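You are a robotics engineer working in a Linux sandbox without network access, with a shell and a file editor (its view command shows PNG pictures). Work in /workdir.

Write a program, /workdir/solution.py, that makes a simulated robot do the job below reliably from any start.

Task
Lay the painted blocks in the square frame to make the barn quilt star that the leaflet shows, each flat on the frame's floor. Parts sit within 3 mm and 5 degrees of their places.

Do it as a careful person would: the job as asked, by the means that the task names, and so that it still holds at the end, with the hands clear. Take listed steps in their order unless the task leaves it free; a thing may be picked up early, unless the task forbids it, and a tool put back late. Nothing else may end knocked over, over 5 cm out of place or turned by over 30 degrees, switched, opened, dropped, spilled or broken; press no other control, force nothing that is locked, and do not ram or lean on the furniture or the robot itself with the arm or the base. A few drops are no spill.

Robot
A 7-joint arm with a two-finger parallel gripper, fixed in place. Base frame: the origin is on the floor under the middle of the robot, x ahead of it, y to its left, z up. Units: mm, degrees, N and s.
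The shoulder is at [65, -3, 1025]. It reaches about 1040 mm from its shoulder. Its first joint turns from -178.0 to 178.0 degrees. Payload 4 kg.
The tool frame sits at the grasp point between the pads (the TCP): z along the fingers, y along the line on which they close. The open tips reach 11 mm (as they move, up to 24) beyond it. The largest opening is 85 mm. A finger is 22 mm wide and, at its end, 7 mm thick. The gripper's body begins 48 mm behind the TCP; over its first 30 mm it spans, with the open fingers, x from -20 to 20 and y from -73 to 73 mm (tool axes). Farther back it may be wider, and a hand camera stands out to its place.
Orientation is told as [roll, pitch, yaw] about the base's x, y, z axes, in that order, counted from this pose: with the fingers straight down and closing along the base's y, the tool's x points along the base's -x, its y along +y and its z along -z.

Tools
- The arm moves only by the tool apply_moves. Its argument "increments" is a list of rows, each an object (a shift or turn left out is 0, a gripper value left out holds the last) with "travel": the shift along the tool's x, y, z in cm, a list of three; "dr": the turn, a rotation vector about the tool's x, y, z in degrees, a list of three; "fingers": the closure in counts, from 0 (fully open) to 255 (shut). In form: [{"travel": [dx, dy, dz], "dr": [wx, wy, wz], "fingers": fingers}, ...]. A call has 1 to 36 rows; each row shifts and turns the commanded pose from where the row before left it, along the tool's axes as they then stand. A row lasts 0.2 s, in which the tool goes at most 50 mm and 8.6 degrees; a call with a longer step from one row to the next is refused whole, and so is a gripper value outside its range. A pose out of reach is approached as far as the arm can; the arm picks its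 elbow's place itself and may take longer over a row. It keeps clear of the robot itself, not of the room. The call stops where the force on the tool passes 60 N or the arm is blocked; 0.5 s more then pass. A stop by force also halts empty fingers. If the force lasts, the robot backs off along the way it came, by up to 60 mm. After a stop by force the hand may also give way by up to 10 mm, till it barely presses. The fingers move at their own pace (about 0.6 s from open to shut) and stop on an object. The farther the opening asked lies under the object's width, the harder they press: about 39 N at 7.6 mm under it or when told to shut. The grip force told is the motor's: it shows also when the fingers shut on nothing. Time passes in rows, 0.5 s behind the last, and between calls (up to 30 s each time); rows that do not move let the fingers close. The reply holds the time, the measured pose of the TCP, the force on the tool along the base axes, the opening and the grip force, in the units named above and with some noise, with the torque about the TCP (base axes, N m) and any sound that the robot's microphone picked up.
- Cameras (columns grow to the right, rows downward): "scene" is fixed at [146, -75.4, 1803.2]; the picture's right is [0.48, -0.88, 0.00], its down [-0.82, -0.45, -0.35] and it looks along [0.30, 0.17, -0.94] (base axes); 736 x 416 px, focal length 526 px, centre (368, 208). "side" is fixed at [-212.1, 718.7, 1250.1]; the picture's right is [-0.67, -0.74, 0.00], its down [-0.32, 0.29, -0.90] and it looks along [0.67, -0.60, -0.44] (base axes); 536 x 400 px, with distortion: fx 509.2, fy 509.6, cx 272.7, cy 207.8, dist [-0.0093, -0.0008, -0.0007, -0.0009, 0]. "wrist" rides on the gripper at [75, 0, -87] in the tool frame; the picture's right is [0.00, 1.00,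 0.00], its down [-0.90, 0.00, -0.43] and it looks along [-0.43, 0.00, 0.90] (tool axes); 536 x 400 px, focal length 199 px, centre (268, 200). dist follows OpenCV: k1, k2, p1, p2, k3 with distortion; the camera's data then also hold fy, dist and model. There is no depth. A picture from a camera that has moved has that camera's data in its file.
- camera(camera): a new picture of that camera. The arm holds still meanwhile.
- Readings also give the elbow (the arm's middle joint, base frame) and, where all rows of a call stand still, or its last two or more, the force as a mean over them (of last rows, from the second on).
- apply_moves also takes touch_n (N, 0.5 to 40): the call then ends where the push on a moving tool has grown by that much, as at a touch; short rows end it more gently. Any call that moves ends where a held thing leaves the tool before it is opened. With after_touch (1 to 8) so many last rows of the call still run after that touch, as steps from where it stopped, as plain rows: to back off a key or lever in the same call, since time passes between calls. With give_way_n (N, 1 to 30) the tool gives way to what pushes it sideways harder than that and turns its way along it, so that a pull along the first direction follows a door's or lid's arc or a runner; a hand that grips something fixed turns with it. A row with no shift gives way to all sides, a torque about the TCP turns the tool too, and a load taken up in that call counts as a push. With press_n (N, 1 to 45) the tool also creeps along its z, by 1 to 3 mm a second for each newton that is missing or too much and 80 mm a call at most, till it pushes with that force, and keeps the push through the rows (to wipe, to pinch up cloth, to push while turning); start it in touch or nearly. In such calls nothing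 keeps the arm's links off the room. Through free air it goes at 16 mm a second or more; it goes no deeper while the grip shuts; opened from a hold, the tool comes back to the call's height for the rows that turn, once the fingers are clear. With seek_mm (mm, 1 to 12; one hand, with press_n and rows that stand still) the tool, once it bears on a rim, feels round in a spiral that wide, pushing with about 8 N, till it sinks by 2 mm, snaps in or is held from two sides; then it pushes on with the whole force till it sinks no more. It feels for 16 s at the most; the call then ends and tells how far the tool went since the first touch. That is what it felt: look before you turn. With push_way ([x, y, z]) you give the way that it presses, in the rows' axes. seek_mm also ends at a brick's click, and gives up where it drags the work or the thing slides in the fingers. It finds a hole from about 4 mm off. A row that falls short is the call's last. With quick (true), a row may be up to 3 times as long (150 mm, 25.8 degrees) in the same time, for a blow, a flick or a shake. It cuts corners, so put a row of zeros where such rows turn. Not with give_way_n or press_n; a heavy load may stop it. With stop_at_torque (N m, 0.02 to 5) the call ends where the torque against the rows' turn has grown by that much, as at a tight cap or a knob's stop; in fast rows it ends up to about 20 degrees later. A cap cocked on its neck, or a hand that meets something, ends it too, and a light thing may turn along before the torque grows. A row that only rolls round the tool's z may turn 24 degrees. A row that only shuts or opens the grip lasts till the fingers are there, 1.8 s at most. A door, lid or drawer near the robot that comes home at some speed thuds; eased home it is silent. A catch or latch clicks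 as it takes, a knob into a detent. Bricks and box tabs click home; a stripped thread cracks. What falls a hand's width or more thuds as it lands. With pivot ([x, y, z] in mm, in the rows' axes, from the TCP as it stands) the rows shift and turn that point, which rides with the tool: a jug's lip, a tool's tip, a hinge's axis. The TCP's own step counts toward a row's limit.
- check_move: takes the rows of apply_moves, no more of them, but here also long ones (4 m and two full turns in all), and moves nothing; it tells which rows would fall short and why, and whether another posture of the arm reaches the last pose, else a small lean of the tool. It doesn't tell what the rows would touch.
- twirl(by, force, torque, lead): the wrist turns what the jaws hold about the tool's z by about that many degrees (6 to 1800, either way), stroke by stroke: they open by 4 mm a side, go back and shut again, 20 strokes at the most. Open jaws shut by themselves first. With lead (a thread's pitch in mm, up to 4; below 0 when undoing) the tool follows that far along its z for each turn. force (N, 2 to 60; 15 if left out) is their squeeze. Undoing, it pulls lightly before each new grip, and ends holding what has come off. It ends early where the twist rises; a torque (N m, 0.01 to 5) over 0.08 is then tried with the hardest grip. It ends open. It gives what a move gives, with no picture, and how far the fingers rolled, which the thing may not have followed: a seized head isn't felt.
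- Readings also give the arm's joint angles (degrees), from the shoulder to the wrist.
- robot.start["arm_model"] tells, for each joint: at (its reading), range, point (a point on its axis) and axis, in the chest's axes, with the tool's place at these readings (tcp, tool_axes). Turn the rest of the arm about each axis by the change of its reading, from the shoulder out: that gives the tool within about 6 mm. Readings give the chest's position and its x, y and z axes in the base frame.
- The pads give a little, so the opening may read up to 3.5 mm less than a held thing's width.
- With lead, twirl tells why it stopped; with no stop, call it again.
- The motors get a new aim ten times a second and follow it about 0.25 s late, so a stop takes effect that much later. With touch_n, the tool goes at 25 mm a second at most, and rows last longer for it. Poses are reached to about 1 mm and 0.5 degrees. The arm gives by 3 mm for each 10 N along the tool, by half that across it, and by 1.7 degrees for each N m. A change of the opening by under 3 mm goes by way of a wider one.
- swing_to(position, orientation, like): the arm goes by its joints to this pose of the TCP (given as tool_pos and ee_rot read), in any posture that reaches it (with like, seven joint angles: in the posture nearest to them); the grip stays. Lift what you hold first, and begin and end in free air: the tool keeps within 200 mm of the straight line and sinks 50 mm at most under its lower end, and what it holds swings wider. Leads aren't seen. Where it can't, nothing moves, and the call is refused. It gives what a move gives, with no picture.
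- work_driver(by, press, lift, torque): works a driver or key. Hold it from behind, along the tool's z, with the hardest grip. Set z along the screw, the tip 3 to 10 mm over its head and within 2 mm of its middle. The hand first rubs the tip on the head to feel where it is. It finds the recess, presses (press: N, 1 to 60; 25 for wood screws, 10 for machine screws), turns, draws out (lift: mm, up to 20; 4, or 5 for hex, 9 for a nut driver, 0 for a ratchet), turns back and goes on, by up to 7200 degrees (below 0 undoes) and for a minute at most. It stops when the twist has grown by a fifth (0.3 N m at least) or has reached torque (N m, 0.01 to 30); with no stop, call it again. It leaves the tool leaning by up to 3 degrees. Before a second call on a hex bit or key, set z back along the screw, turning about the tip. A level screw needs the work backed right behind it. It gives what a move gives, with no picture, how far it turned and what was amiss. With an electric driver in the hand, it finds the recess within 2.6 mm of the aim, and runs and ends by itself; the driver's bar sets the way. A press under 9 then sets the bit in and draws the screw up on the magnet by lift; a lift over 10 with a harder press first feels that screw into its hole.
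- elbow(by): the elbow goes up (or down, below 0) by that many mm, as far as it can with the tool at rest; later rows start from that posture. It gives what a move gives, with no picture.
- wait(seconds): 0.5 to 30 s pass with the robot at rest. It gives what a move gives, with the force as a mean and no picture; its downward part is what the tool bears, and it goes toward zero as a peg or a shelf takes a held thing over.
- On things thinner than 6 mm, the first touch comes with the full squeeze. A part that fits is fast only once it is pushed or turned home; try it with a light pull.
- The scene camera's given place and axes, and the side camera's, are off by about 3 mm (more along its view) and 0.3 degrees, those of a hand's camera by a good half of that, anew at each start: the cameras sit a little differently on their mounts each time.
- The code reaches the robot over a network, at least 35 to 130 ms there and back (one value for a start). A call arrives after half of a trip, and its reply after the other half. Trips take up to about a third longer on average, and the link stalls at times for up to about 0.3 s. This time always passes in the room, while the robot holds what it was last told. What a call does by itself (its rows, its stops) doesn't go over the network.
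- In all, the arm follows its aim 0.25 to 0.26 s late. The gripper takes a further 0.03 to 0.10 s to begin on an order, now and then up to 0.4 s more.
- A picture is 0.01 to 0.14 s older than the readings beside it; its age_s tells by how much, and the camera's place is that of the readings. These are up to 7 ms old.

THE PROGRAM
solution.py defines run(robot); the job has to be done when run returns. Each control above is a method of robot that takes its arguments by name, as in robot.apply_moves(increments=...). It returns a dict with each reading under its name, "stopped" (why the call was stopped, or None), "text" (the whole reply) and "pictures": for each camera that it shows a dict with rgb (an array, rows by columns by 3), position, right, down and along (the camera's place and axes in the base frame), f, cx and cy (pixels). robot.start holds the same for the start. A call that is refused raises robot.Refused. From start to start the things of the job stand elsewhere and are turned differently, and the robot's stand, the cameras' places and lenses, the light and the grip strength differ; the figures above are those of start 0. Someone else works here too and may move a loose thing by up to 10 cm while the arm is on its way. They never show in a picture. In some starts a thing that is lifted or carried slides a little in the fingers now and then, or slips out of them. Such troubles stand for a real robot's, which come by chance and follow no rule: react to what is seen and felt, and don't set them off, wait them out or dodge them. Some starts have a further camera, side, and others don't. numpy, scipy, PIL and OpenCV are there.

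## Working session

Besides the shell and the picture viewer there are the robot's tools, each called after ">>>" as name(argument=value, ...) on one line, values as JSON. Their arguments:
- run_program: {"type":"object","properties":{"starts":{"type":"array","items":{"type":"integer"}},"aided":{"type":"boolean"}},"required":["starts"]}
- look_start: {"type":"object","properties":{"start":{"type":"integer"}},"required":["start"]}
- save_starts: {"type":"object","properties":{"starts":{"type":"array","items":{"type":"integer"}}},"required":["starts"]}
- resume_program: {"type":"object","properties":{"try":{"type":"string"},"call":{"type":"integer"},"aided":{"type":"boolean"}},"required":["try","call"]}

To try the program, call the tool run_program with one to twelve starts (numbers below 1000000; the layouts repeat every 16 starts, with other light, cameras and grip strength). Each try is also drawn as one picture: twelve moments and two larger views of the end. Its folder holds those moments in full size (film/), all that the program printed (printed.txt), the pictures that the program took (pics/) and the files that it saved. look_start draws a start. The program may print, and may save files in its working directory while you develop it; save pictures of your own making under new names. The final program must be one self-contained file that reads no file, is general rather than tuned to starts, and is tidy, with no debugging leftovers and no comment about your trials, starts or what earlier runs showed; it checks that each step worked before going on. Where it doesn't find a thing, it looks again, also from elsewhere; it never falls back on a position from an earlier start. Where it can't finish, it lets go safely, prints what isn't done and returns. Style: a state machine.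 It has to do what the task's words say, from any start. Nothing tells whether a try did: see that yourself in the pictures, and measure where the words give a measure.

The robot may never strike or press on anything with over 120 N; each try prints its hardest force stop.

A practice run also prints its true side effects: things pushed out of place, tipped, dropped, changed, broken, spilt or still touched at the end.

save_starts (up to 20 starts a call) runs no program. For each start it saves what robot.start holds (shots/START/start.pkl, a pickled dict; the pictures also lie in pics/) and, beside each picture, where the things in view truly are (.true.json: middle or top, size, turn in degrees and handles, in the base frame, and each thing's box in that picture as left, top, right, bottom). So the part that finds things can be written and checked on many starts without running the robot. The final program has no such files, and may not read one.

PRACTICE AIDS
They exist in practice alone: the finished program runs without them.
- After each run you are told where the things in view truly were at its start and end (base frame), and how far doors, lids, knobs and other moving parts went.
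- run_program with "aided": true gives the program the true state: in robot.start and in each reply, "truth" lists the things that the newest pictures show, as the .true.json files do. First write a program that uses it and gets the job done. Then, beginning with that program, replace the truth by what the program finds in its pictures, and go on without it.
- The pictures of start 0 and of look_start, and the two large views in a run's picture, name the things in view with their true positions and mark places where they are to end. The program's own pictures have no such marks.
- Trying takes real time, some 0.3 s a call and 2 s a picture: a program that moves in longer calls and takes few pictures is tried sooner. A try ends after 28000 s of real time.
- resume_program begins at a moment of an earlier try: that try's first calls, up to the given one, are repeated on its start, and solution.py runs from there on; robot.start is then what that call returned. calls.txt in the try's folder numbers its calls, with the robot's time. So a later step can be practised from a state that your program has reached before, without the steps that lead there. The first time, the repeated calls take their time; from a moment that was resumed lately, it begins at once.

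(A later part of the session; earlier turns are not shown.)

View /workdir/v/a.png

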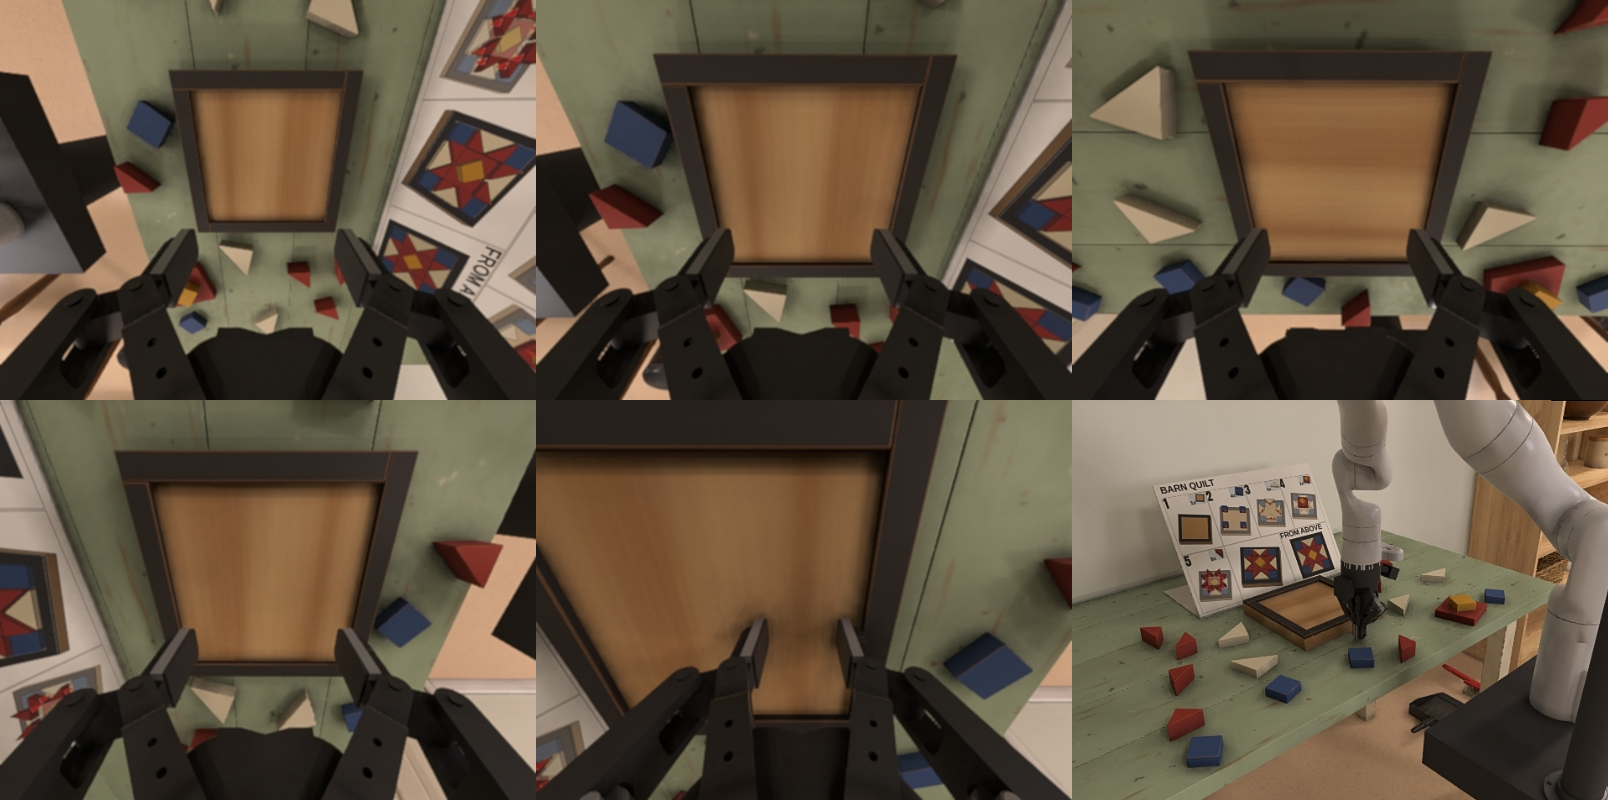

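View /workdir/v/b.png

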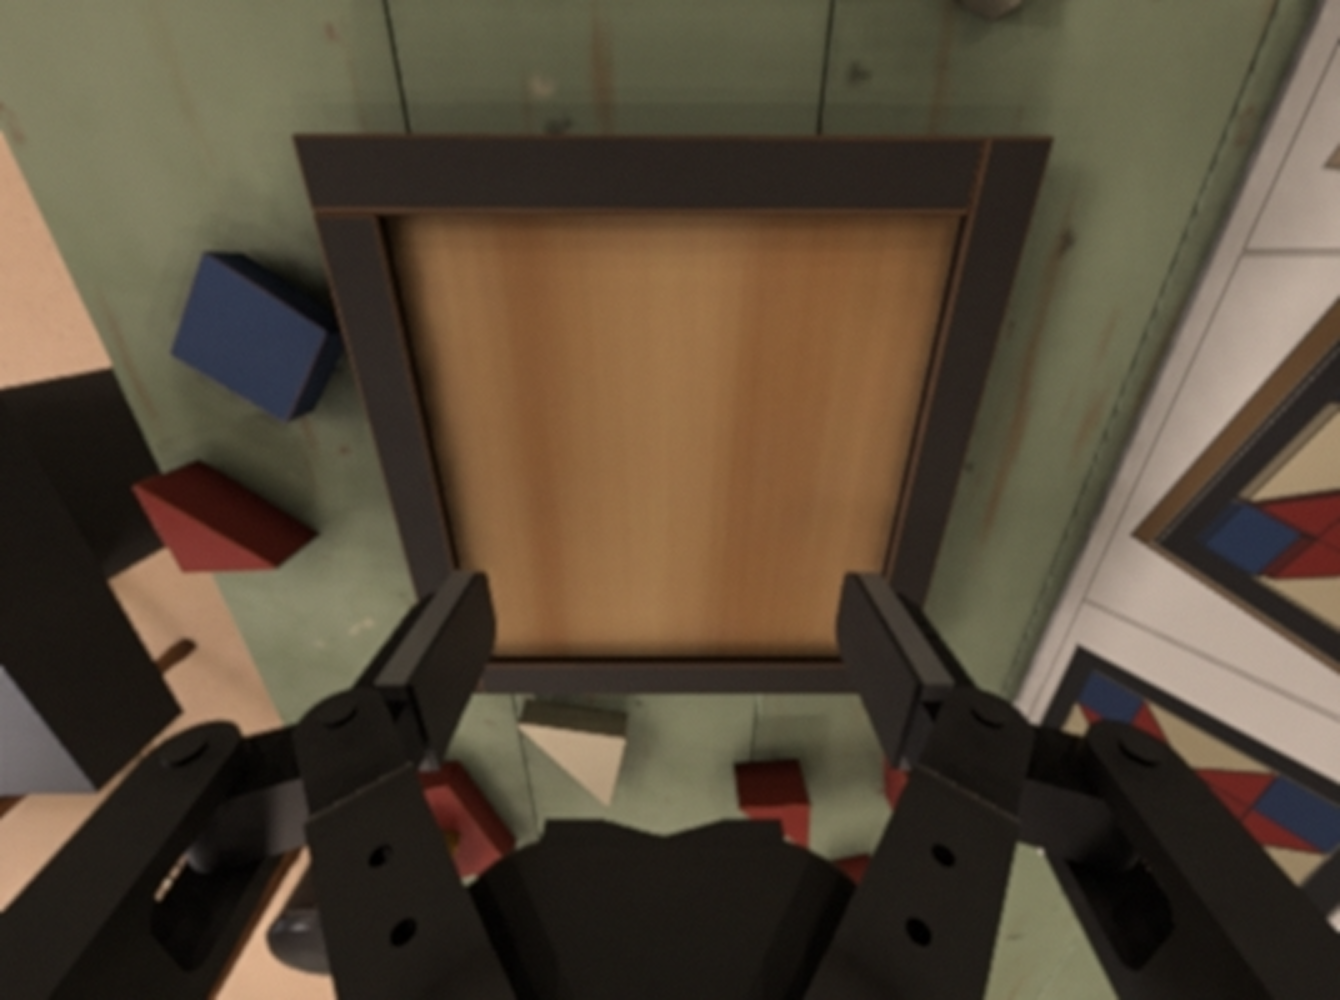

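```bash
cd /workdir; cat > dev/lib.py <<'EOF'
import numpy as np, pickle, time
from scipy.spatial.transform import Rotation as Rot
R0=np.diag([-1.,1,-1])
def Rof(e): return Rot.from_euler('xyz',e,degrees=True).as_matrix()@R0
def wrap(a,p=360.): return (a+p/2)%p-p/2
class Arm:
    def __init__(s,robot):
        s.r=robot; s.last=robot.start; s.log=[]
        s.p=np.array(s.last['tool_pos'],float); s.yaw=s.last['ee_rot'][2]
    def rec(s,tag,o):
        s.last=o; s.log.append((tag,dict(o,cmd=(s.p.copy(),s.yaw))))
        e=np.array(o['tool_pos'])-s.p
        print(tag,o['clock'],'cmd',np.round(s.p,1),round(s.yaw,1),'err',np.round(e,1),o['ee_rot'][:2],round(wrap(o['ee_rot'][2]-s.yaw),1),'F',o['contact_force'],o['opening'],o['gripper_force'],(o['stopped'] or '')[:30])
        return o
    def phi(s,p,yaw): return wrap(180+yaw-np.degrees(np.arctan2(p[1],p[0]-60)))
    def go(s,p,yaw=None,fingers=None,tag='go',step=40,still=1,**kw):
        if yaw is None: yaw=s.yaw
        p0=s.p.copy(); y0=s.yaw; Ra=Rof([0,0,y0]); p=np.array(p,float)
        az0=np.degrees(np.arctan2(p0[1],p0[0]-60)); az1=np.degrees(np.arctan2(p[1],p[0]-60))
        f0=s.phi(p0,y0); j7=s.last['joint angles'][6]; f0=j7+wrap(f0-j7)
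        dy=s.phi(p,yaw)-f0+az1-az0
        n=int(max(1,np.ceil(np.linalg.norm(p-p0)/step),np.ceil(abs(dy)/8)))
        rows=[];pa=p0
        for i in range(1,n+1):
            t=i/n; pb=p0+(p-p0)*t; Rb=Rof([0,0,y0+dy*t])
            row=dict(travel=(Ra.T@(pb-pa)/10).tolist(),dr=Rot.from_matrix(Ra.T@Rb).as_rotvec(degrees=True).tolist())
            if fingers is not None: row['fingers']=fingers
            rows.append(row); pa,Ra=pb,Rb
        rows+=[{'travel':[0,0,0]}]*still
        while rows:
            o=s.r.apply_moves(increments=rows[:36],**kw); rows=rows[36:]
            if o['stopped']: break
        s.p=p; s.yaw=yaw
        if o['stopped']:
            d=(p-p0)/np.linalg.norm(p-p0); s.p=p0+d*((np.array(o['tool_pos'])-p0)@d)
        return s.rec(tag,o)
    def by(s,d,**kw): return s.go(s.p+d,**kw)
    def cam(s,c='wrist',tag='cam'):
        o=s.r.camera(camera=c)
        s.log.append((tag,dict(s.last,**{k:v for k,v in o.items() if k in('pictures','truth')}))); return o
    def grip(s,n,tag='grip'):
        return s.rec(tag,s.r.apply_moves(increments=[{'fingers':n}]))
    def save(s,name='log.pkl'):
        pickle.dump(s.log,open(name,'wb'))
EOF
cat dev/lib.py > solution.py; cat >> solution.py <<'EOF'
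def run(robot):
    a=Arm(robot)
    c=np.array([480,-50.])
    a.go([*c,850],-90)
    for i in range(2): a.rec('wait',robot.wait(seconds=1))
    for d in ([.4,0,0],[-.4,0,0],[0,.4,0],[0,-.4,0]):
        for i in range(5): a.by(d,still=0,tag='step')
    for k in range(2):
        for i in range(4): a.by([0,0,-5],still=0,tag='down')
        for i in range(2): a.by([0,0,10],still=0,tag='up')
    for i in range(2): a.by([0,0,-10],step=2,still=0,tag='slow')
    for i in range(2): a.by([0,0,-10],step=2,still=0,tag='touch',touch_n=5)
    for i in range(4): a.go(a.p,a.yaw+0.3,still=0,tag='yaw')
    for i in range(4): a.go(a.p,a.yaw-0.3,still=0,tag='yaw')
    for i in range(3): a.by([0,0,0],still=0,tag='none')
    a.save()
EOF
```

```text
(no output)
```

>>> run_program(starts=[1])

```text
start 1: the program ran to its end; ended at 47 s after 50 calls; force stops 0; side effects: none; picture: runs/005_start1/film.png
truly, at the start (base frame, mm): square quilt frame middle [524.0, 12.0, 757.0], turned -99.0 degrees; blue square block middle [313.0, -315.0, 749.0], turned -5.0 degrees; large cream triangle middle [405.0, -496.0, 749.0], turned 131.0 degrees; small red triangle middle [567.0, -278.0, 755.0], turned 109.0 degrees; small red triangle middle [620.0, -385.0, 755.0], turned 110.0 degrees; blue square block middle [334.0, 173.0, 749.0], turned -5.0 degrees; large cream triangle middle [481.0, -190.0, 749.0], turned -107.0 degrees; small red triangle middle [601.0, -160.0, 755.0], turned -9.0 degrees; small red triangle middle [445.0, -362.0, 755.0], turned 109.0 degrees; blue square block middle [427.0, 271.0, 749.0], turned -84.0 degrees; large cream triangle middle [323.0, 322.0, 749.0], turned 134.0 degrees; small red triangle middle [780.0, 329.0, 755.0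], turned 86.0 degrees; small red triangle middle [536.0, 199.0, 755.0], turned -47.0 degrees; blue square block middle [420.0, 379.0, 749.0], turned 177.0 degrees; large cream triangle middle [319.0, -89.0, 749.0], turned -37.0 degrees; small red triangle middle [328.0, 446.0, 755.0], turned -57.0 degrees
truly, at the end (base frame, mm): square quilt frame middle [524.0, 12.0, 757.0], turned -99.0 degrees; blue square block middle [313.0, -315.0, 749.0], turned -5.0 degrees; large cream triangle middle [405.0, -496.0, 749.0], turned 131.0 degrees; small red triangle middle [567.0, -278.0, 755.0], turned 109.0 degrees; small red triangle middle [620.0, -385.0, 755.0], turned 110.0 degrees; blue square block middle [334.0, 173.0, 749.0], turned -5.0 degrees; large cream triangle middle [481.0, -190.0, 749.0], turned -107.0 degrees; small red triangle middle [601.0, -160.0, 755.0], turned -9.0 degrees; small red triangle middle [445.0, -362.0, 755.0], turned 109.0 degrees; blue square block middle [427.0, 271.0, 749.0], turned -84.0 degrees; large cream triangle middle [323.0, 322.0, 749.0], turned 134.0 degrees; small red triangle middle [780.0, 329.0, 755.0], turned 86.0 degrees; small red triangle middle [536.0, 199.0, 755.0], turned -47.0 degrees; blue square block middle [420.0, 379.0, 749.0], turned 177.0 degrees; large cream triangle middle [319.0, -89.0, 749.0], turned -37.0 degrees; small red triangle middle [328.0, 446.0, 755.0], turned -57.0 degrees
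0. 835.] -90 err [-1.1 -0.4  0.8] [0.2, 0.0] 0.1 F [0.2, -1.0, -0.4] 84.9 0.2 
down 25.3 cmd [480. -50. 830.] -90 err [-0.9  0.   0.7] [0.2, 0.0] 0.1 F [0.9, 0.5, -0.7] 84.9 0.1 
up 26.1 cmd [480. -50. 840.] -90 err [-0.3 -0.7  0.4] [0.3, 0.0] 0.1 F [0.3, 0.0, -0.8] 84.9 0.0 
up 27.0 cmd [480. -50. 850.] -90 err [-0.2  0.3  0.3] [0.3, 0.0] 0.1 F [0.1, 0.5, -0.2] 84.9 0.0 
down 27.8 cmd [480. -50. 845.] -90 err [0.1 0.1 0.8] [0.2, 0.0] 0.1 F [-0.4, 0.1, 0.7] 84.9 0.0 
down 28.6 cmd [480. -50. 840.] -90 err [-0.5 -0.6  0.4] [0.2, 0.0] 0.1 F [0.0, -0.4, 0.7] 84.9 0.1 
down 29.4 cmd [480. -50. 835.] -90 err [-0.1  0.9  1. ] [0.2, 0.0] 0.1 F [-0.4, 0.7, -0.3] 84.9 0.0 
down 30.2 cmd [480. -50. 830.] -90 err [-0.6  0.3  0.1] [0.2, 0.0] 0.1 F [-0.5, 0.2, 0.0] 84.9 0.1 
up 31.0 cmd [480. -50. 840.] -90 err [-0.9  0.4  0. ] [0.3, 0.0] 0.1 F [-0.6, 0.0, -0.4] 84.9 0.0 
up 31.8 cmd [480. -50. 850.] -90 err [-0.6  0.5  0. ] [0.3, 0.0] 0.1 F [-0.5, 1.2, -0.5] 84.9 0.0 
slow 33.3 cmd [480. -50. 840.] -90 err [-0.5  0.4 -0.3] [0.2, 0.0] 0.1 F [-0.1, 0.2, -0.3] 84.9 0.0 
slow 34.9 cmd [480. -50. 830.] -90 err [-0.3  0.3  0.4] [0.2, 0.0] 0.1 F [0.0, 0.4, 0.0] 84.9 0.0 
touch 36.5 cmd [480. -50. 820.] -90 err [-0.9  0.   0. ] [0.2, 0.0] 0.1 F [0.4, -0.2, 0.4] 84.9 0.1 
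touch 38.1 cmd [480. -50. 810.] -90 err [-0.7 -0.2  0.7] [0.2, 0.0] 0.1 F [-0.3, 0.0, 0.1] 84.9 0.1 
yaw 38.9 cmd [480. -50. 810.] -89.7 err [-0.6 -0.2  1.1] [0.2, 0.0] -0.2 F [0.2, -0.4, -0.3] 84.9 0.1 
yaw 39.7 cmd [480. -50. 810.] -89.4 err [-0.5 -0.2  1.1] [0.2, 0.0] 0.0 F [0.8, -0.4, -0.3] 84.9 0.1 
yaw 40.5 cmd [480. -50. 810.] -89.1 err [-0.5 -0.2  1.1] [0.2, 0.0] -0.3 F [0.3, -0.1, -0.7] 84.9 0.1 
yaw 41.3 cmd [480. -50. 810.] -88.8 err [-0.5 -0.2  1.1] [0.2, 0.0] -0.1 F [0.2, -0.1, -0.2] 84.9 0.0 
yaw 42.1 cmd [480. -50. 810.] -89.1 err [-0.5 -0.2  1.1] [0.2, 0.0] 0.2 F [-0.5, -0.5, 0.1] 84.9 0.1 
yaw 42.9 cmd [480. -50. 810.] -89.4 err [-0.5 -0.1  1.1] [0.2, 0.0] 0.0 F [-0.3, -0.7, -0.7] 84.9 0.1 
yaw 43.6 cmd [480. -50. 810.] -89.7 err [-0.4  0.  -0.2] [0.2, 0.0] 0.3 F [-0.3, -0.5, -0.4] 84.9 0.1 
yaw 44.4 cmd [480. -50. 810.] -90.0 err [-0.5  0.1  0.8] [0.2, 0.0] 0.1 F [-0.4, 0.5, 0.2] 84.9 0.2 
none 45.2 cmd [480. -50. 810.] -90.0 err [-0.5  0.1  0.7] [0.2, 0.0] 0.1 F [0.4, -0.7, 0.6] 84.9 0.0 
none 46.0 cmd [480. -50. 810.] -90.0 err [-0.5  0.1  0.7] [0.2, 0.0] 0.1 F [-0.3, -0.5, 0.6] 84.9 0.0 
none 46.8 cmd [480. -50. 810.] -90.0 err [-0.5  0.1  0.7] [0.2, 0.0] 0.1 F [-0.2, 0.5, 1.4] 84.9 0.0
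```

```bash
cd /workdir; cat $(ls -d runs/* | tail -1)/printed.txt | sed 's/ F .*//'
```

```text
go 3.2 cmd [480. -50. 850.] -90 err [ 0.5 -0.2 -0.2] [0.2, 0.0] 0.0
wait 4.8 cmd [480. -50. 850.] -90 err [0.6 0.3 0. ] [0.2, 0.0] 0.1
wait 6.3 cmd [480. -50. 850.] -90 err [0.6 0.3 0. ] [0.2, 0.0] 0.1
step 7.1 cmd [480.4 -50.  850. ] -90 err [0.2 0.3 0. ] [0.2, 0.0] 0.1
step 7.9 cmd [480.8 -50.  850. ] -90 err [-0.2  0.3  0. ] [0.2, 0.0] 0.1
step 8.7 cmd [481.2 -50.  850. ] -90 err [-0.6  0.3  0. ] [0.2, 0.0] 0.1
step 9.5 cmd [481.6 -50.  850. ] -90 err [-1.   0.3  0. ] [0.2, 0.0] 0.1
step 10.3 cmd [482. -50. 850.] -90 err [-0.7 -0.6  0.4] [0.2, 0.0] 0.1
step 11.1 cmd [481.6 -50.  850. ] -90 err [-0.7  0.2  1.3] [0.2, 0.0] 0.1
step 11.9 cmd [481.2 -50.  850. ] -90 err [-0.7  0.1  0.1] [0.2, 0.0] 0.1
step 12.7 cmd [480.8 -50.  850. ] -90 err [-0.2  0.1  0.2] [0.2, 0.0] 0.1
step 13.4 cmd [480.4 -50.  850. ] -90 err [-0.5 -0.4  0.4] [0.2, 0.0] 0.1
step 14.2 cmd [480. -50. 850.] -90 err [-0.7  0.5  0.4] [0.2, 0.0] 0.1
step 15.0 cmd [480.  -49.6 850. ] -90 err [-0.7  0.   0.5] [0.2, 0.0] 0.1
step 15.8 cmd [480.  -49.2 850. ] -90 err [-0.7 -0.4  0.4] [0.2, 0.0] 0.1
step 16.6 cmd [480.  -48.8 850. ] -90 err [-0.2  0.8  1.4] [0.2, 0.0] 0.1
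step 17.4 cmd [480.  -48.4 850. ] -90 err [-0.4 -0.1  0.2] [0.2, 0.0] 0.1
step 18.2 cmd [480. -48. 850.] -90 err [-0.3 -0.5  0.3] [0.2, 0.0] 0.1
step 19.0 cmd [480.  -48.4 850. ] -90 err [-0.2  0.1  1.7] [0.2, 0.0] 0.1
step 19.8 cmd [480.  -48.8 850. ] -90 err [-0.3  0.5  1.5] [0.2, 0.0] 0.1
step 20.6 cmd [480.  -49.2 850. ] -90 err [-0.3  0.9  1.5] [0.2, 0.0] 0.1
step 21.4 cmd [480.  -49.6 850. ] -90 err [-0.8 -0.2  1.5] [0.2, 0.0] 0.1
step 22.1 cmd [480. -50. 850.] -90 err [-0.7  0.3  1.6] [0.2, 0.0] 0.1
down 22.9 cmd [480. -50. 845.] -90 err [-1.   1.1  0.4] [0.2, 0.0] 0.1
down 23.7 cmd [480. -50. 840.] -90 err [-1.   0.3  0.7] [0.2, 0.0] 0.1
down 24.5 cmd [480. -50. 835.] -90 err [-1.1 -0.4  0.8] [0.2, 0.0] 0.1
down 25.3 cmd [480. -50. 830.] -90 err [-0.9  0.   0.7] [0.2, 0.0] 0.1
up 26.1 cmd [480. -50. 840.] -90 err [-0.3 -0.7  0.4] [0.3, 0.0] 0.1
up 27.0 cmd [480. -50. 850.] -90 err [-0.2  0.3  0.3] [0.3, 0.0] 0.1
down 27.8 cmd [480. -50. 845.] -90 err [0.1 0.1 0.8] [0.2, 0.0] 0.1
down 28.6 cmd [480. -50. 840.] -90 err [-0.5 -0.6  0.4] [0.2, 0.0] 0.1
down 29.4 cmd [480. -50. 835.] -90 err [-0.1  0.9  1. ] [0.2, 0.0] 0.1
down 30.2 cmd [480. -50. 830.] -90 err [-0.6  0.3  0.1] [0.2, 0.0] 0.1
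up 31.0 cmd [480. -50. 840.] -90 err [-0.9  0.4  0. ] [0.3, 0.0] 0.1
up 31.8 cmd [480. -50. 850.] -90 err [-0.6  0.5  0. ] [0.3, 0.0] 0.1
slow 33.3 cmd [480. -50. 840.] -90 err [-0.5  0.4 -0.3] [0.2, 0.0] 0.1
slow 34.9 cmd [480. -50. 830.] -90 err [-0.3  0.3  0.4] [0.2, 0.0] 0.1
touch 36.5 cmd [480. -50. 820.] -90 err [-0.9  0.   0. ] [0.2, 0.0] 0.1
touch 38.1 cmd [480. -50. 810.] -90 err [-0.7 -0.2  0.7] [0.2, 0.0] 0.1
yaw 38.9 cmd [480. -50. 810.] -89.7 err [-0.6 -0.2  1.1] [0.2, 0.0] -0.2
yaw 39.7 cmd [480. -50. 810.] -89.4 err [-0.5 -0.2  1.1] [0.2, 0.0] 0.0
yaw 40.5 cmd [480. -50. 810.] -89.1 err [-0.5 -0.2  1.1] [0.2, 0.0] -0.3
yaw 41.3 cmd [480. -50. 810.] -88.8 err [-0.5 -0.2  1.1] [0.2, 0.0] -0.1
yaw 42.1 cmd [480. -50. 810.] -89.1 err [-0.5 -0.2  1.1] [0.2, 0.0] 0.2
yaw 42.9 cmd [480. -50. 810.] -89.4 err [-0.5 -0.1  1.1] [0.2, 0.0] 0.0
yaw 43.6 cmd [480. -50. 810.] -89.7 err [-0.4  0.  -0.2] [0.2, 0.0] 0.3
yaw 44.4 cmd [480. -50. 810.] -90.0 err [-0.5  0.1  0.8] [0.2, 0.0] 0.1
none 45.2 cmd [480. -50. 810.] -90.0 err [-0.5  0.1  0.7] [0.2, 0.0] 0.1
none 46.0 cmd [480. -50. 810.] -90.0 err [-0.5  0.1  0.7] [0.2, 0.0] 0.1
none 46.8 cmd [480. -50. 810.] -90.0 err [-0.5  0.1  0.7] [0.2, 0.0] 0.1
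```

```bash
cd /workdir; python3 - <<'EOF'
s=open('dev/lib.py').read()
s=s.replace("    def by(","""    def turn(s,rv,d=(0,0,0)):
        n=4; rows=[dict(dr=(np.array(rv)/n).tolist())]*n+[{'travel':[0,0,0]}]
        return s.rec('turn',s.r.apply_moves(increments=rows))
    def by(""")
open('dev/lib.py','w').write(s)
EOF
cat dev/lib.py > solution.py; cat >> solution.py <<'EOF'
import cv2
def ext(w): return np.interp(w,[0,18,25,32,38,45,52,65.5,85],[23.8,24.4,23.9,23.3,22.7,21.7,20.7,17.2,10.7])
def cnt(w): return int(np.interp(w,[0,18.4,25.2,32.1,38,45.4,52,65.5,85],[255,200,180,160,140,120,100,60,0]))
def run(robot):
    a=Arm(robot)
    T=robot.start['truth']
    fr=[t for t in T if 'frame' in t['name']][0]
    c=np.array(fr['centre'][:2],float)
    az=np.degrees(np.arctan2(c[1],c[0]-60))
    yw=lambda phi,p=c: phi-180+np.degrees(np.arctan2(p[1],p[0]-60))
    a.go([*c,1080],yw(90)); a.cam(tag='survey'); a.cam('scene',tag='survey')
    p=a.log[-2][1]['pictures']['wrist']; im=p['rgb'].astype(float)
    m=(im[...,0]>2.2*im[...,2])&(im[...,1]>2*im[...,2])&(im[...,1]>80)&(im[...,1]>0.62*im[...,0])
    n,l,st,ce=cv2.connectedComponentsWithStats(m.astype(np.uint8))
    for phi,z in ((90,900),(20,870),(-50,900),(-120,870)):
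        a.go([*c,z],yw(phi)); a.cam(tag='cal')
    a.turn([20,0,0]); a.cam(tag='cal'); a.turn([-20,0,0]); a.turn([0,-20,0]); a.cam(tag='cal'); a.turn([0,20,0])
    for name,W,H,depth,dst in (('blue',44,18,8,(40,40)),('cream',43,18,8,(-40,20)),('red',30,30,5,(0,-40))):
        t=min([t for t in T if name in t['name']],key=lambda t:np.hypot(t['centre'][0],t['centre'][1]))
        q=np.array(t['centre'][:2],float)
        yaw=min((t['yaw'],t['yaw']+180),key=lambda y:abs(a.phi(q,y)))
        a.go([*q,870],yaw,fingers=cnt(W+20)); o=a.cam(tag='hover')
        t=min([t for t in o['truth'] if name in t['name']],key=lambda t:np.hypot(*(t['centre'][:2]-q)))
        q=np.array(t['centre'][:2],float)
        yaw=min((t['yaw'],t['yaw']+180),key=lambda y:abs(a.phi(q,y)))
        a.go([*q,740+H+ext(W)+20],yaw); a.cam(tag='near')
        a.go([*q,740+H+ext(W)-depth],yaw,touch_n=5,step=5); a.cam(tag='at')
        a.grip(255); a.cam(tag='held')
        a.go([*q,840],yaw); o=a.cam(tag='lifted')
        print([ {k:v for k,v in u.items() if k!='box'} for u in o['truth'] if name in u['name'] and np.hypot(*(u['centre'][:2]-q))<20],t)
        fr=[t for t in a.cam('scene',tag='scene')['truth'] if 'frame' in t['name']]
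        if fr: c=np.array(fr[0]['centre'][:2],float)
        d=c+dst
        a.go([*d,840],yw(60)); o=a.cam(tag='over')
        a.go([*d,767+H+ext(W)-depth+6]); o=a.cam(tag='low')
        print([ {k:v for k,v in u.items() if k!='box'} for u in o['truth'] if name in u['name'] and np.hypot(*(u['centre'][:2]-d))<20])
        if name!='red': a.by([0,0,-10],touch_n=3,step=2,still=0,tag='touch')
        a.grip(cnt(W+7)); o=a.cam(tag='released')
        print([ {k:v for k,v in u.items() if k!='box'} for u in o['truth'] if name in u['name'] and np.hypot(*(u['centre'][:2]-d))<20])
        a.go([*d,870]); a.cam(tag='after')
    p0=np.array([c[0],c[1]])+(np.array([[np.cos(np.radians(0)),0],[0,1]])@[0,0])
    if robot.start['tool_pos'][0]>250 and robot.start['tool_pos'][0]<265:
        q=np.array([378.,-160.])
        for phi,z in ((90,860),(20,840),(-50,860),(-120,840)):
            a.go([*q,z],yw(phi,q),fingers=0); a.cam(tag='centre')
    a.save()
EOF
```

```text
(no output)
```

>>> run_program(starts=[0,3,5], aided=true)

```text
start 0: the program ran to its end; ended at 89 s after 85 calls; force stops 0; side effects: none; picture: runs/006_start0/film.png
truly, at the start (base frame, mm): square quilt frame middle [528.0, 100.0, 757.0], turned -90.0 degrees; blue square block middle [360.0, -274.0, 749.0], turned 125.0 degrees; large cream triangle middle [524.0, -270.0, 749.0], turned 81.0 degrees; small red triangle middle [661.0, -210.0, 755.0], turned -26.0 degrees; small red triangle middle [597.0, -111.0, 755.0], turned -40.0 degrees; blue square block middle [372.0, 150.0, 749.0], turned 142.0 degrees; large cream triangle middle [485.0, -72.0, 749.0], turned -57.0 degrees; small red triangle middle [675.0, -102.0, 755.0], turned -79.0 degrees; small red triangle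 middle [330.0, 68.0, 755.0], turned 137.0 degrees; blue square block middle [337.0, 488.0, 749.0], turned 54.0 degrees; large cream triangle middle [593.0, 275.0, 749.0], turned 116.0 degrees; small red triangle middle [616.0, 372.0, 755.0], turned 136.0 degrees; small red triangle middle [527.0, 438.0, 755.0], turned -57.0 degrees; blue square block middle [387.0, 316.0, 749.0], turned -71.0 degrees; large cream triangle middle [473.0, 314.0, 749.0], turned 62.0 degrees; small red triangle middle [697.0, 402.0, 755.0], turned -171.0 degrees
truly, at the end (base frame, mm): square quilt frame middle [528.0, 100.0, 757.0], turned -90.0 degrees; blue square block middle [360.0, -274.0, 749.0], turned 125.0 degrees; large cream triangle middle [524.0, -270.0, 749.0], turned 81.0 degrees; small red triangle middle [661.0, -210.0, 755.0], turned -26.0 degrees; small red triangle middle [597.0, -111.0, 755.0], turned -40.0 degrees; blue square block middle [454.0, 165.0, 780.0], turned -177.0 degrees; large cream triangle middle [485.0, -72.0, 749.0], turned -57.0 degrees; small red triangle middle [675.0, -102.0, 755.0], turned -79.0 degrees; small red triangle middle [330.0, 68.0, 755.0], turned 137.0 degrees; blue square block middle [337.0, 488.0, 749.0], turned 54.0 degrees; large cream triangle middle [593.0, 275.0, 749.0], turned 116.0 degrees; small red triangle middle [616.0, 372.0, 755.0], turned 136.0 degrees; small red triangle middle [527.0, 438.0, 755.0], turned -57.0 degrees; blue square block middle [387.0, 316.0, 749.0], turned -71.0 degrees; large cream triangle middle [473.0, 314.0, 749.0], turned 62.0 degrees; small red triangle middle [697.0, 402.0, 755.0], turned -171.0 degrees
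0, 18.0], 'yaw': -57.0, 'tilt': 0, 'foot_top_z': [740.0, 758.0]}] {'name': 'large cream triangle', 'centre': [485.0, -72.0, 749.0], 'size': [85.0, 43.0, 18.0], 'yaw': -57.0, 'tilt': 0, 'foot_top_z': [740.0, 758.0]}
go 55.3 cmd [488. 120. 840.] -107.9 err [-43.6 -14.4  43.4] [0.0, -0.6] -65.1 F [0.3, -0.9, 0.7] 0.1 21.3 
go 56.4 cmd [488. 120. 805.] -107.9 err [-43.5 -16.1  44.7] [0.0, -0.6] -65.2 F [-1.0, -0.4, -0.5] 0.1 22.0 
[]
touch 58.0 cmd [488. 120. 795.] -107.9 err [-42.7 -14.9  43.2] [0.0, -0.6] -65.2 F [0.4, 0.8, 0.3] 0.1 21.6 
grip 59.2 cmd [488. 120. 795.] -107.9 err [-42.3 -14.8  43.2] [0.0, -0.6] -65.2 F [0.6, 0.6, 0.3] 49.5 0.0 
[]
go 60.5 cmd [488. 120. 870.] -107.9 err [-41.8 -14.5  43.4] [0.0, -0.3] -65.2 F [0.1, 0.1, -0.4] 49.5 0.0 
go 64.3 cmd [330.  68. 870.] 137.0 err [  1.4 158.8  43.6] [0.1, 0.4] -65.0 F [0.5, -0.6, -0.4] 49.5 0.1 
go 65.6 cmd [330.   68.  813.5] 137.0 err [  1.2 158.5  42.5] [0.2, 0.4] -64.9 F [-0.5, 0.6, 0.0] 49.5 0.0 
go 67.5 cmd [330.   68.  788.5] 137.0 err [  1.2 157.7  43.7] [0.2, 0.4] -65.0 F [-0.1, -0.1, 1.1] 49.5 0.1 
grip 68.7 cmd [330.   68.  788.5] 137.0 err [  1.6 157.9  43.7] [0.1, 0.4] -65.0 F [-0.1, 0.6, -0.6] 0.0 30.2 
go 70.0 cmd [330.  68. 840.] 137.0 err [  2.9 158.7  44. ] [0.1, 0.3] -65.0 F [0.0, -0.1, 0.7] 0.0 29.1 
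[{'name': 'small red triangle', 'centre': [330.0, 68.0, 755.0], 'size': [59.0, 30.0, 30.0], 'yaw': 137.0, 'tilt': 0, 'foot_top_z': [740.0, 770.0]}] {'name': 'small red triangle', 'centre': [330.0, 68.0, 755.0], 'size': [59.0, 30.0, 30.0], 'yaw': 137.0, 'tilt': 0, 'foot_top_z': [740.0, 770.0]}
go 73.9 cmd [528.  60. 840.] -107.9 err [-119.6  -16.1   43.7] [0.0, -0.3] -64.9 F [-0.9, 0.1, 0.7] 0.0 28.6 
go 75.0 cmd [528.   60.  821.5] -107.9 err [-119.2  -15.5   43.4] [0.1, -0.3] -65.0 F [-0.1, 0.2, -0.4] 0.0 29.2 
[]
grip 76.2 cmd [528.   60.  821.5] -107.9 err [-119.2  -15.5   43.5] [0.1, -0.3] -65.0 F [-0.5, 0.8, -0.4] 36.9 0.1 
[]
go 77.5 cmd [528.  60. 870.] -107.9 err [-118.5  -15.4   43.8] [0.1, -0.2] -65.0 F [-0.1, 0.1, -0.5] 36.9 0.0 
go 81.4 cmd [ 378. -160.  860.] -116.7 err [-214.4  245.2   48. ] [0.3, -0.3] -64.4 F [0.9, -0.2, -0.7] 85.1 0.1 
go 83.8 cmd [ 378. -160.  840.] -186.7 err [-215.1  246.    67.5] [0.2, -0.7] 36.8 F [0.4, -0.4, 0.6] 85.1 0.0 
go 86.5 cmd [ 378. -160.  860.] -256.7 err [-215.3  246.    66.9] [0.8, -0.1] 36.7 F [0.8, 0.5, -0.4] 85.1 0.0 
go 88.7 cmd [ 378. -160.  840.] -326.7 err [-215.2  245.3   72.5] [0.7, 0.6] 56.1 F [0.1, 0.6, -0.1] 85.1 0.0

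start 3: the program ran to its end; ended at 77 s after 76 calls; force stops 0; side effects: none; picture: runs/006_start3/film.png
truly, at the start (base frame, mm): square quilt frame middle [441.0, 443.0, 757.0], turned 134.0 degrees; blue square block middle [527.0, 37.0, 749.0], turned -59.0 degrees; large cream triangle middle [720.0, 146.0, 749.0], turned 177.0 degrees; small red triangle middle [723.0, 280.0, 755.0], turned 67.0 degrees; small red triangle middle [651.0, 332.0, 755.0], turned -86.0 degrees; blue square block middle [72.0, 564.0, 749.0], turned 80.0 degrees; large cream triangle middle [622.0, 85.0, 749.0], turned 42.0 degrees; small red triangle middle [866.0, 336.0, 755.0], turned -67.0 degrees; small red triangle middle [552.0, 302.0, 755.0], turned 98.0 degrees; blue square block middle [122.0, 480.0, 749.0], turned -60.0 degrees; large cream triangle middle [347.0, 724.0, 749.0], turned -54.0 degrees; small red triangle middle [171.0, 402.0, 755.0], turned 168.0 degrees; small red triangle middle [202.0, 699.0, 755.0], turned -6.0 degrees; blue square block middle [238.0, 336.0, 749.0], turned -89.0 degrees; large cream triangle middle [216.0, 506.0, 749.0], turned 167.0 degrees; small red triangle middle [122.0, 626.0, 755.0], turned 170.0 degrees
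truly, at the end (base frame, mm): square quilt frame middle [441.0, 443.0, 757.0], turned 134.0 degrees; blue square block middle [527.0, 37.0, 749.0], turned -59.0 degrees; large cream triangle middle [720.0, 146.0, 749.0], turned 177.0 degrees; small red triangle middle [723.0, 280.0, 755.0], turned 67.0 degrees; small red triangle middle [651.0, 332.0, 755.0], turned -86.0 degrees; blue square block middle [72.0, 564.0, 749.0], turned 80.0 degrees; large cream triangle middle [622.0, 85.0, 749.0], turned 42.0 degrees; small red triangle middle [866.0, 336.0, 755.0], turned -67.0 degrees; small red triangle middle [552.0, 302.0, 755.0], turned 98.0 degrees; blue square block middle [122.0, 480.0, 749.0], turned -60.0 degrees; large cream triangle middle [347.0, 724.0, 749.0], turned -54.0 degrees; small red triangle middle [446.0, 405.0, 782.0], turned -71.0 degrees; small red triangle middle [202.0, 699.0, 755.0], turned -6.0 degrees; blue square block middle [481.0, 482.0, 776.0], turned -71.0 degrees; large cream triangle middle [402.0, 463.0, 776.0], turned -71.0 degrees; small red triangle middle [122.0, 626.0, 755.0], turned 170.0 degrees
 cream triangle', 'centre': [216.0, 506.0, 749.0], 'size': [85.0, 43.0, 18.0], 'yaw': 167.0, 'tilt': 0, 'foot_top_z': [740.0, 758.0]}
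go 54.0 cmd [401. 463. 840.] -70.7 err [ 0.5  0.2 -0.7] [0.1, -0.1] -0.0 F [-1.2, 0.0, -1.0] 43.1 38.7 
go 55.3 cmd [401. 463. 805.] -70.7 err [ 0.2 -0.1 -0.7] [0.1, -0.1] -0.1 F [-0.4, 0.0, -0.3] 43.1 38.3 
[{'name': 'large cream triangle', 'centre': [401.0, 462.0, 782.0], 'size': [85.0, 43.0, 18.0], 'yaw': -71.0, 'tilt': 0, 'foot_top_z': [773.0, 791.0]}]
touch 57.0 cmd [401.  463.  798.9] -70.7 err [0.2 0.5 0. ] [0.1, 0.0] -0.1 F [0.1, 0.8, 1.6] 43.1 38.7 stopped in row 5: the force on
grip 58.0 cmd [401.  463.  798.9] -70.7 err [0.2 0.5 0. ] [0.1, 0.0] -0.1 F [-0.7, 0.5, -0.1] 50.5 0.1 
[{'name': 'large cream triangle', 'centre': [402.0, 463.0, 776.0], 'size': [85.0, 43.0, 18.0], 'yaw': -71.0, 'tilt': 0, 'foot_top_z': [767.0, 785.0]}]
go 59.4 cmd [401. 463. 870.] -70.7 err [0.  0.5 0.6] [0.1, 0.0] -0.1 F [0.4, -0.4, -0.6] 50.5 0.1 
go 63.5 cmd [171. 402. 870.] 168.0 err [ 0.5 -0.1  0.2] [-0.3, 0.0] 0.2 F [1.0, -1.2, -1.2] 50.5 0.0 
go 64.8 cmd [171.  402.  813.5] 168.0 err [-0.3  0.9  0.3] [0.1, 0.0] 0.0 F [0.0, 0.3, -0.2] 50.5 0.0 
go 66.8 cmd [171.  402.  788.5] 168.0 err [0.2 0.5 0.1] [0.1, 0.0] -0.1 F [0.8, 0.1, 0.2] 50.5 0.1 
grip 68.1 cmd [171.  402.  788.5] 168.0 err [0.2 0.6 0.5] [0.1, 0.0] 0.0 F [-0.5, -0.3, 0.1] 30.3 38.5 
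go 69.4 cmd [171. 402. 840.] 168.0 err [0.2 0.3 0.5] [0.0, -0.1] -0.1 F [0.0, -0.5, -0.7] 30.3 39.1 
[{'name': 'small red triangle', 'centre': [171.0, 403.0, 807.0], 'size': [59.0, 30.0, 30.0], 'yaw': 168.0, 'tilt': 1, 'foot_top_z': [791.0, 822.0]}] {'name': 'small red triangle', 'centre': [171.0, 402.0, 755.0], 'size': [59.0, 30.0, 30.0], 'yaw': 168.0, 'tilt': 0, 'foot_top_z': [740.0, 770.0]}
go 73.6 cmd [441. 403. 840.] -70.7 err [-0.3 -1.   0.6] [0.0, 0.0] -0.3 F [0.4, -0.1, 0.0] 30.3 38.9 
go 74.7 cmd [441.  403.  821.5] -70.7 err [-0.8 -0.6  0.5] [0.0, 0.0] -0.3 F [0.1, 0.4, -0.3] 30.3 38.9 
[{'name': 'small red triangle', 'centre': [440.0, 402.0, 789.0], 'size': [59.0, 30.0, 30.0], 'yaw': -71.0, 'tilt': 1, 'foot_top_z': [773.0, 804.0]}]
grip 75.9 cmd [441.  403.  821.5] -70.7 err [-0.5 -0.6  0.9] [0.0, 0.0] -0.0 F [0.8, -0.4, 0.1] 37.2 0.1 
[{'name': 'small red triangle', 'centre': [446.0, 405.0, 782.0], 'size': [59.0, 30.0, 30.0], 'yaw': -71.0, 'tilt': 0, 'foot_top_z': [767.0, 797.0]}]
go 77.2 cmd [441. 403. 870.] -70.7 err [ 0.3 -0.5  0.4] [0.1, 0.0] -0.0 F [-0.6, -0.7, 0.8] 37.2 0.0

start 5: the program ran to its end; ended at 76 s after 77 calls; force stops 0; side effects: none; picture: runs/006_start5/film.png
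truly, at the start (base frame, mm): square quilt frame middle [546.0, 90.0, 757.0], turned -88.0 degrees; blue square block middle [558.0, -191.0, 749.0], turned 165.0 degrees; large cream triangle middle [415.0, -272.0, 749.0], turned -118.0 degrees; small red triangle middle [660.0, -86.0, 755.0], turned 139.0 degrees; small red triangle middle [379.0, 56.0, 755.0], turned -122.0 degrees; blue square block middle [366.0, 536.0, 749.0], turned 63.0 degrees; large cream triangle middle [533.0, -101.0, 749.0], turned -90.0 degrees; small red triangle middle [618.0, -270.0, 755.0], turned -105.0 degrees; small red triangle middle [762.0, -206.0, 755.0], turned 150.0 degrees; blue square block middle [380.0, 377.0, 749.0], turned -138.0 degrees; large cream triangle middle [569.0, 388.0, 749.0], turned 2.0 degrees; small red triangle middle [527.0, 268.0, 755.0], turned 104.0 degrees; small red triangle middle [770.0, 487.0, 755.0], turned -138.0 degrees; blue square block middle [383.0, 275.0, 749.0], turned -94.0 degrees; large cream triangle middle [368.0, 144.0, 749.0], turned -176.0 degrees; small red triangle middle [662.0, 352.0, 755.0], turned 151.0 degrees
truly, at the end (base frame, mm): square quilt frame middle [546.0, 90.0, 757.0], turned -88.0 degrees; blue square block middle [558.0, -191.0, 749.0], turned 165.0 degrees; large cream triangle middle [415.0, -272.0, 749.0], turned -118.0 degrees; small red triangle middle [660.0, -86.0, 755.0], turned 139.0 degrees; small red triangle middle [558.0, 50.0, 782.0], turned -107.0 degrees; blue square block middle [366.0, 536.0, 749.0], turned 63.0 degrees; large cream triangle middle [533.0, -101.0, 749.0], turned -90.0 degrees; small red triangle middle [618.0, -270.0, 755.0], turned -105.0 degrees; small red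 triangle middle [762.0, -206.0, 755.0], turned 150.0 degrees; blue square block middle [380.0, 377.0, 749.0], turned -138.0 degrees; large cream triangle middle [569.0, 388.0, 749.0], turned 2.0 degrees; small red triangle middle [527.0, 268.0, 755.0], turned 104.0 degrees; small red triangle middle [770.0, 487.0, 755.0], turned -138.0 degrees; blue square block middle [586.0, 129.0, 776.0], turned -110.0 degrees; large cream triangle middle [505.0, 110.0, 776.0], turned -110.0 degrees; small red triangle middle [662.0, 352.0, 755.0], turned 151.0 degrees
': [368.0, 144.0, 749.0], 'size': [85.0, 43.0, 18.0], 'yaw': -176.0, 'tilt': 0, 'foot_top_z': [740.0, 758.0]}
go 57.6 cmd [506. 110. 840.] -109.5 err [-0.6 -0.6 -2. ] [0.1, 0.0] -0.4 F [-0.1, 0.5, 0.7] 43.5 29.4 
go 58.7 cmd [506. 110. 805.] -109.5 err [-2.1 -1.5 -1.3] [0.0, -0.1] 0.0 F [-1.1, 0.3, -0.6] 43.5 29.6 
[{'name': 'large cream triangle', 'centre': [504.0, 109.0, 782.0], 'size': [85.0, 43.0, 18.0], 'yaw': -110.0, 'tilt': 0, 'foot_top_z': [773.0, 791.0]}]
touch 60.5 cmd [506. 110. 798.] -109.5 err [-0.8  0.4  0. ] [0.0, -0.1] 0.0 F [0.6, -0.4, 0.9] 43.5 29.7 stopped in row 5: the force on
grip 61.5 cmd [506. 110. 798.] -109.5 err [-0.9 -0.7  0.1] [0.0, -0.1] 0.0 F [-0.7, -0.1, 0.1] 49.3 0.0 
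[{'name': 'large cream triangle', 'centre': [505.0, 110.0, 776.0], 'size': [85.0, 43.0, 18.0], 'yaw': -110.0, 'tilt': 0, 'foot_top_z': [767.0, 785.0]}]
go 62.8 cmd [506. 110. 870.] -109.5 err [-2.1 -0.3  0.1] [0.1, -0.1] 0.0 F [-0.4, -0.8, -0.6] 49.3 0.1 
go 64.4 cmd [379.  56. 870.] -122.0 err [-0.7  1.7 -0.6] [0.2, -0.1] 0.0 F [0.5, -0.5, -0.3] 49.3 0.0 
go 65.7 cmd [379.   56.  813.5] -122.0 err [2.6 2.6 0.1] [0.1, -0.2] 0.0 F [0.1, -0.5, 0.9] 49.3 0.0 
go 67.6 cmd [379.   56.  788.5] -122.0 err [-0.2  0.  -1.5] [0.1, -0.2] 0.0 F [0.2, -0.1, 1.1] 49.3 0.0 
grip 68.9 cmd [379.   56.  788.5] -122.0 err [ 0.4  0.1 -1.3] [0.2, -0.1] 0.0 F [-0.2, 0.1, -0.4] 30.5 29.9 
go 70.2 cmd [379.  56. 840.] -122.0 err [ 0.8  1.1 -1.7] [0.2, -0.1] 0.0 F [-0.3, -0.3, 0.7] 30.5 30.0 
[{'name': 'small red triangle', 'centre': [380.0, 57.0, 806.0], 'size': [59.0, 30.0, 30.0], 'yaw': -122.0, 'tilt': 0, 'foot_top_z': [791.0, 821.0]}] {'name': 'small red triangle', 'centre': [379.0, 56.0, 755.0], 'size': [59.0, 30.0, 30.0], 'yaw': -122.0, 'tilt': 0, 'foot_top_z': [740.0, 770.0]}
go 72.2 cmd [546.  50. 840.] -109.5 err [ 3.4  3.3 -0.3] [0.1, -0.1] 0.0 F [-0.2, 0.0, -0.7] 30.5 30.3 
go 73.3 cmd [546.   50.  821.5] -109.5 err [ 2.7  3.3 -0.7] [0.0, -0.1] 0.0 F [0.6, 0.6, -1.0] 30.5 29.8 
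[{'name': 'small red triangle', 'centre': [548.0, 53.0, 789.0], 'size': [59.0, 30.0, 30.0], 'yaw': -110.0, 'tilt': 0, 'foot_top_z': [773.0, 804.0]}]
grip 74.6 cmd [546.   50.  821.5] -109.5 err [ 2.8  3.3 -0.3] [0.1, -0.1] 0.0 F [-0.6, -0.3, 0.4] 37.4 0.0 
[{'name': 'small red triangle', 'centre': [558.0, 50.0, 782.0], 'size': [59.0, 30.0, 30.0], 'yaw': -107.0, 'tilt': 0, 'foot_top_z': [767.0, 797.0]}]
go 75.9 cmd [546.  50. 870.] -109.5 err [0.9 0.5 1.6] [0.1, -0.1] 0.0 F [0.1, -0.4, 0.2] 37.4 0.0
```

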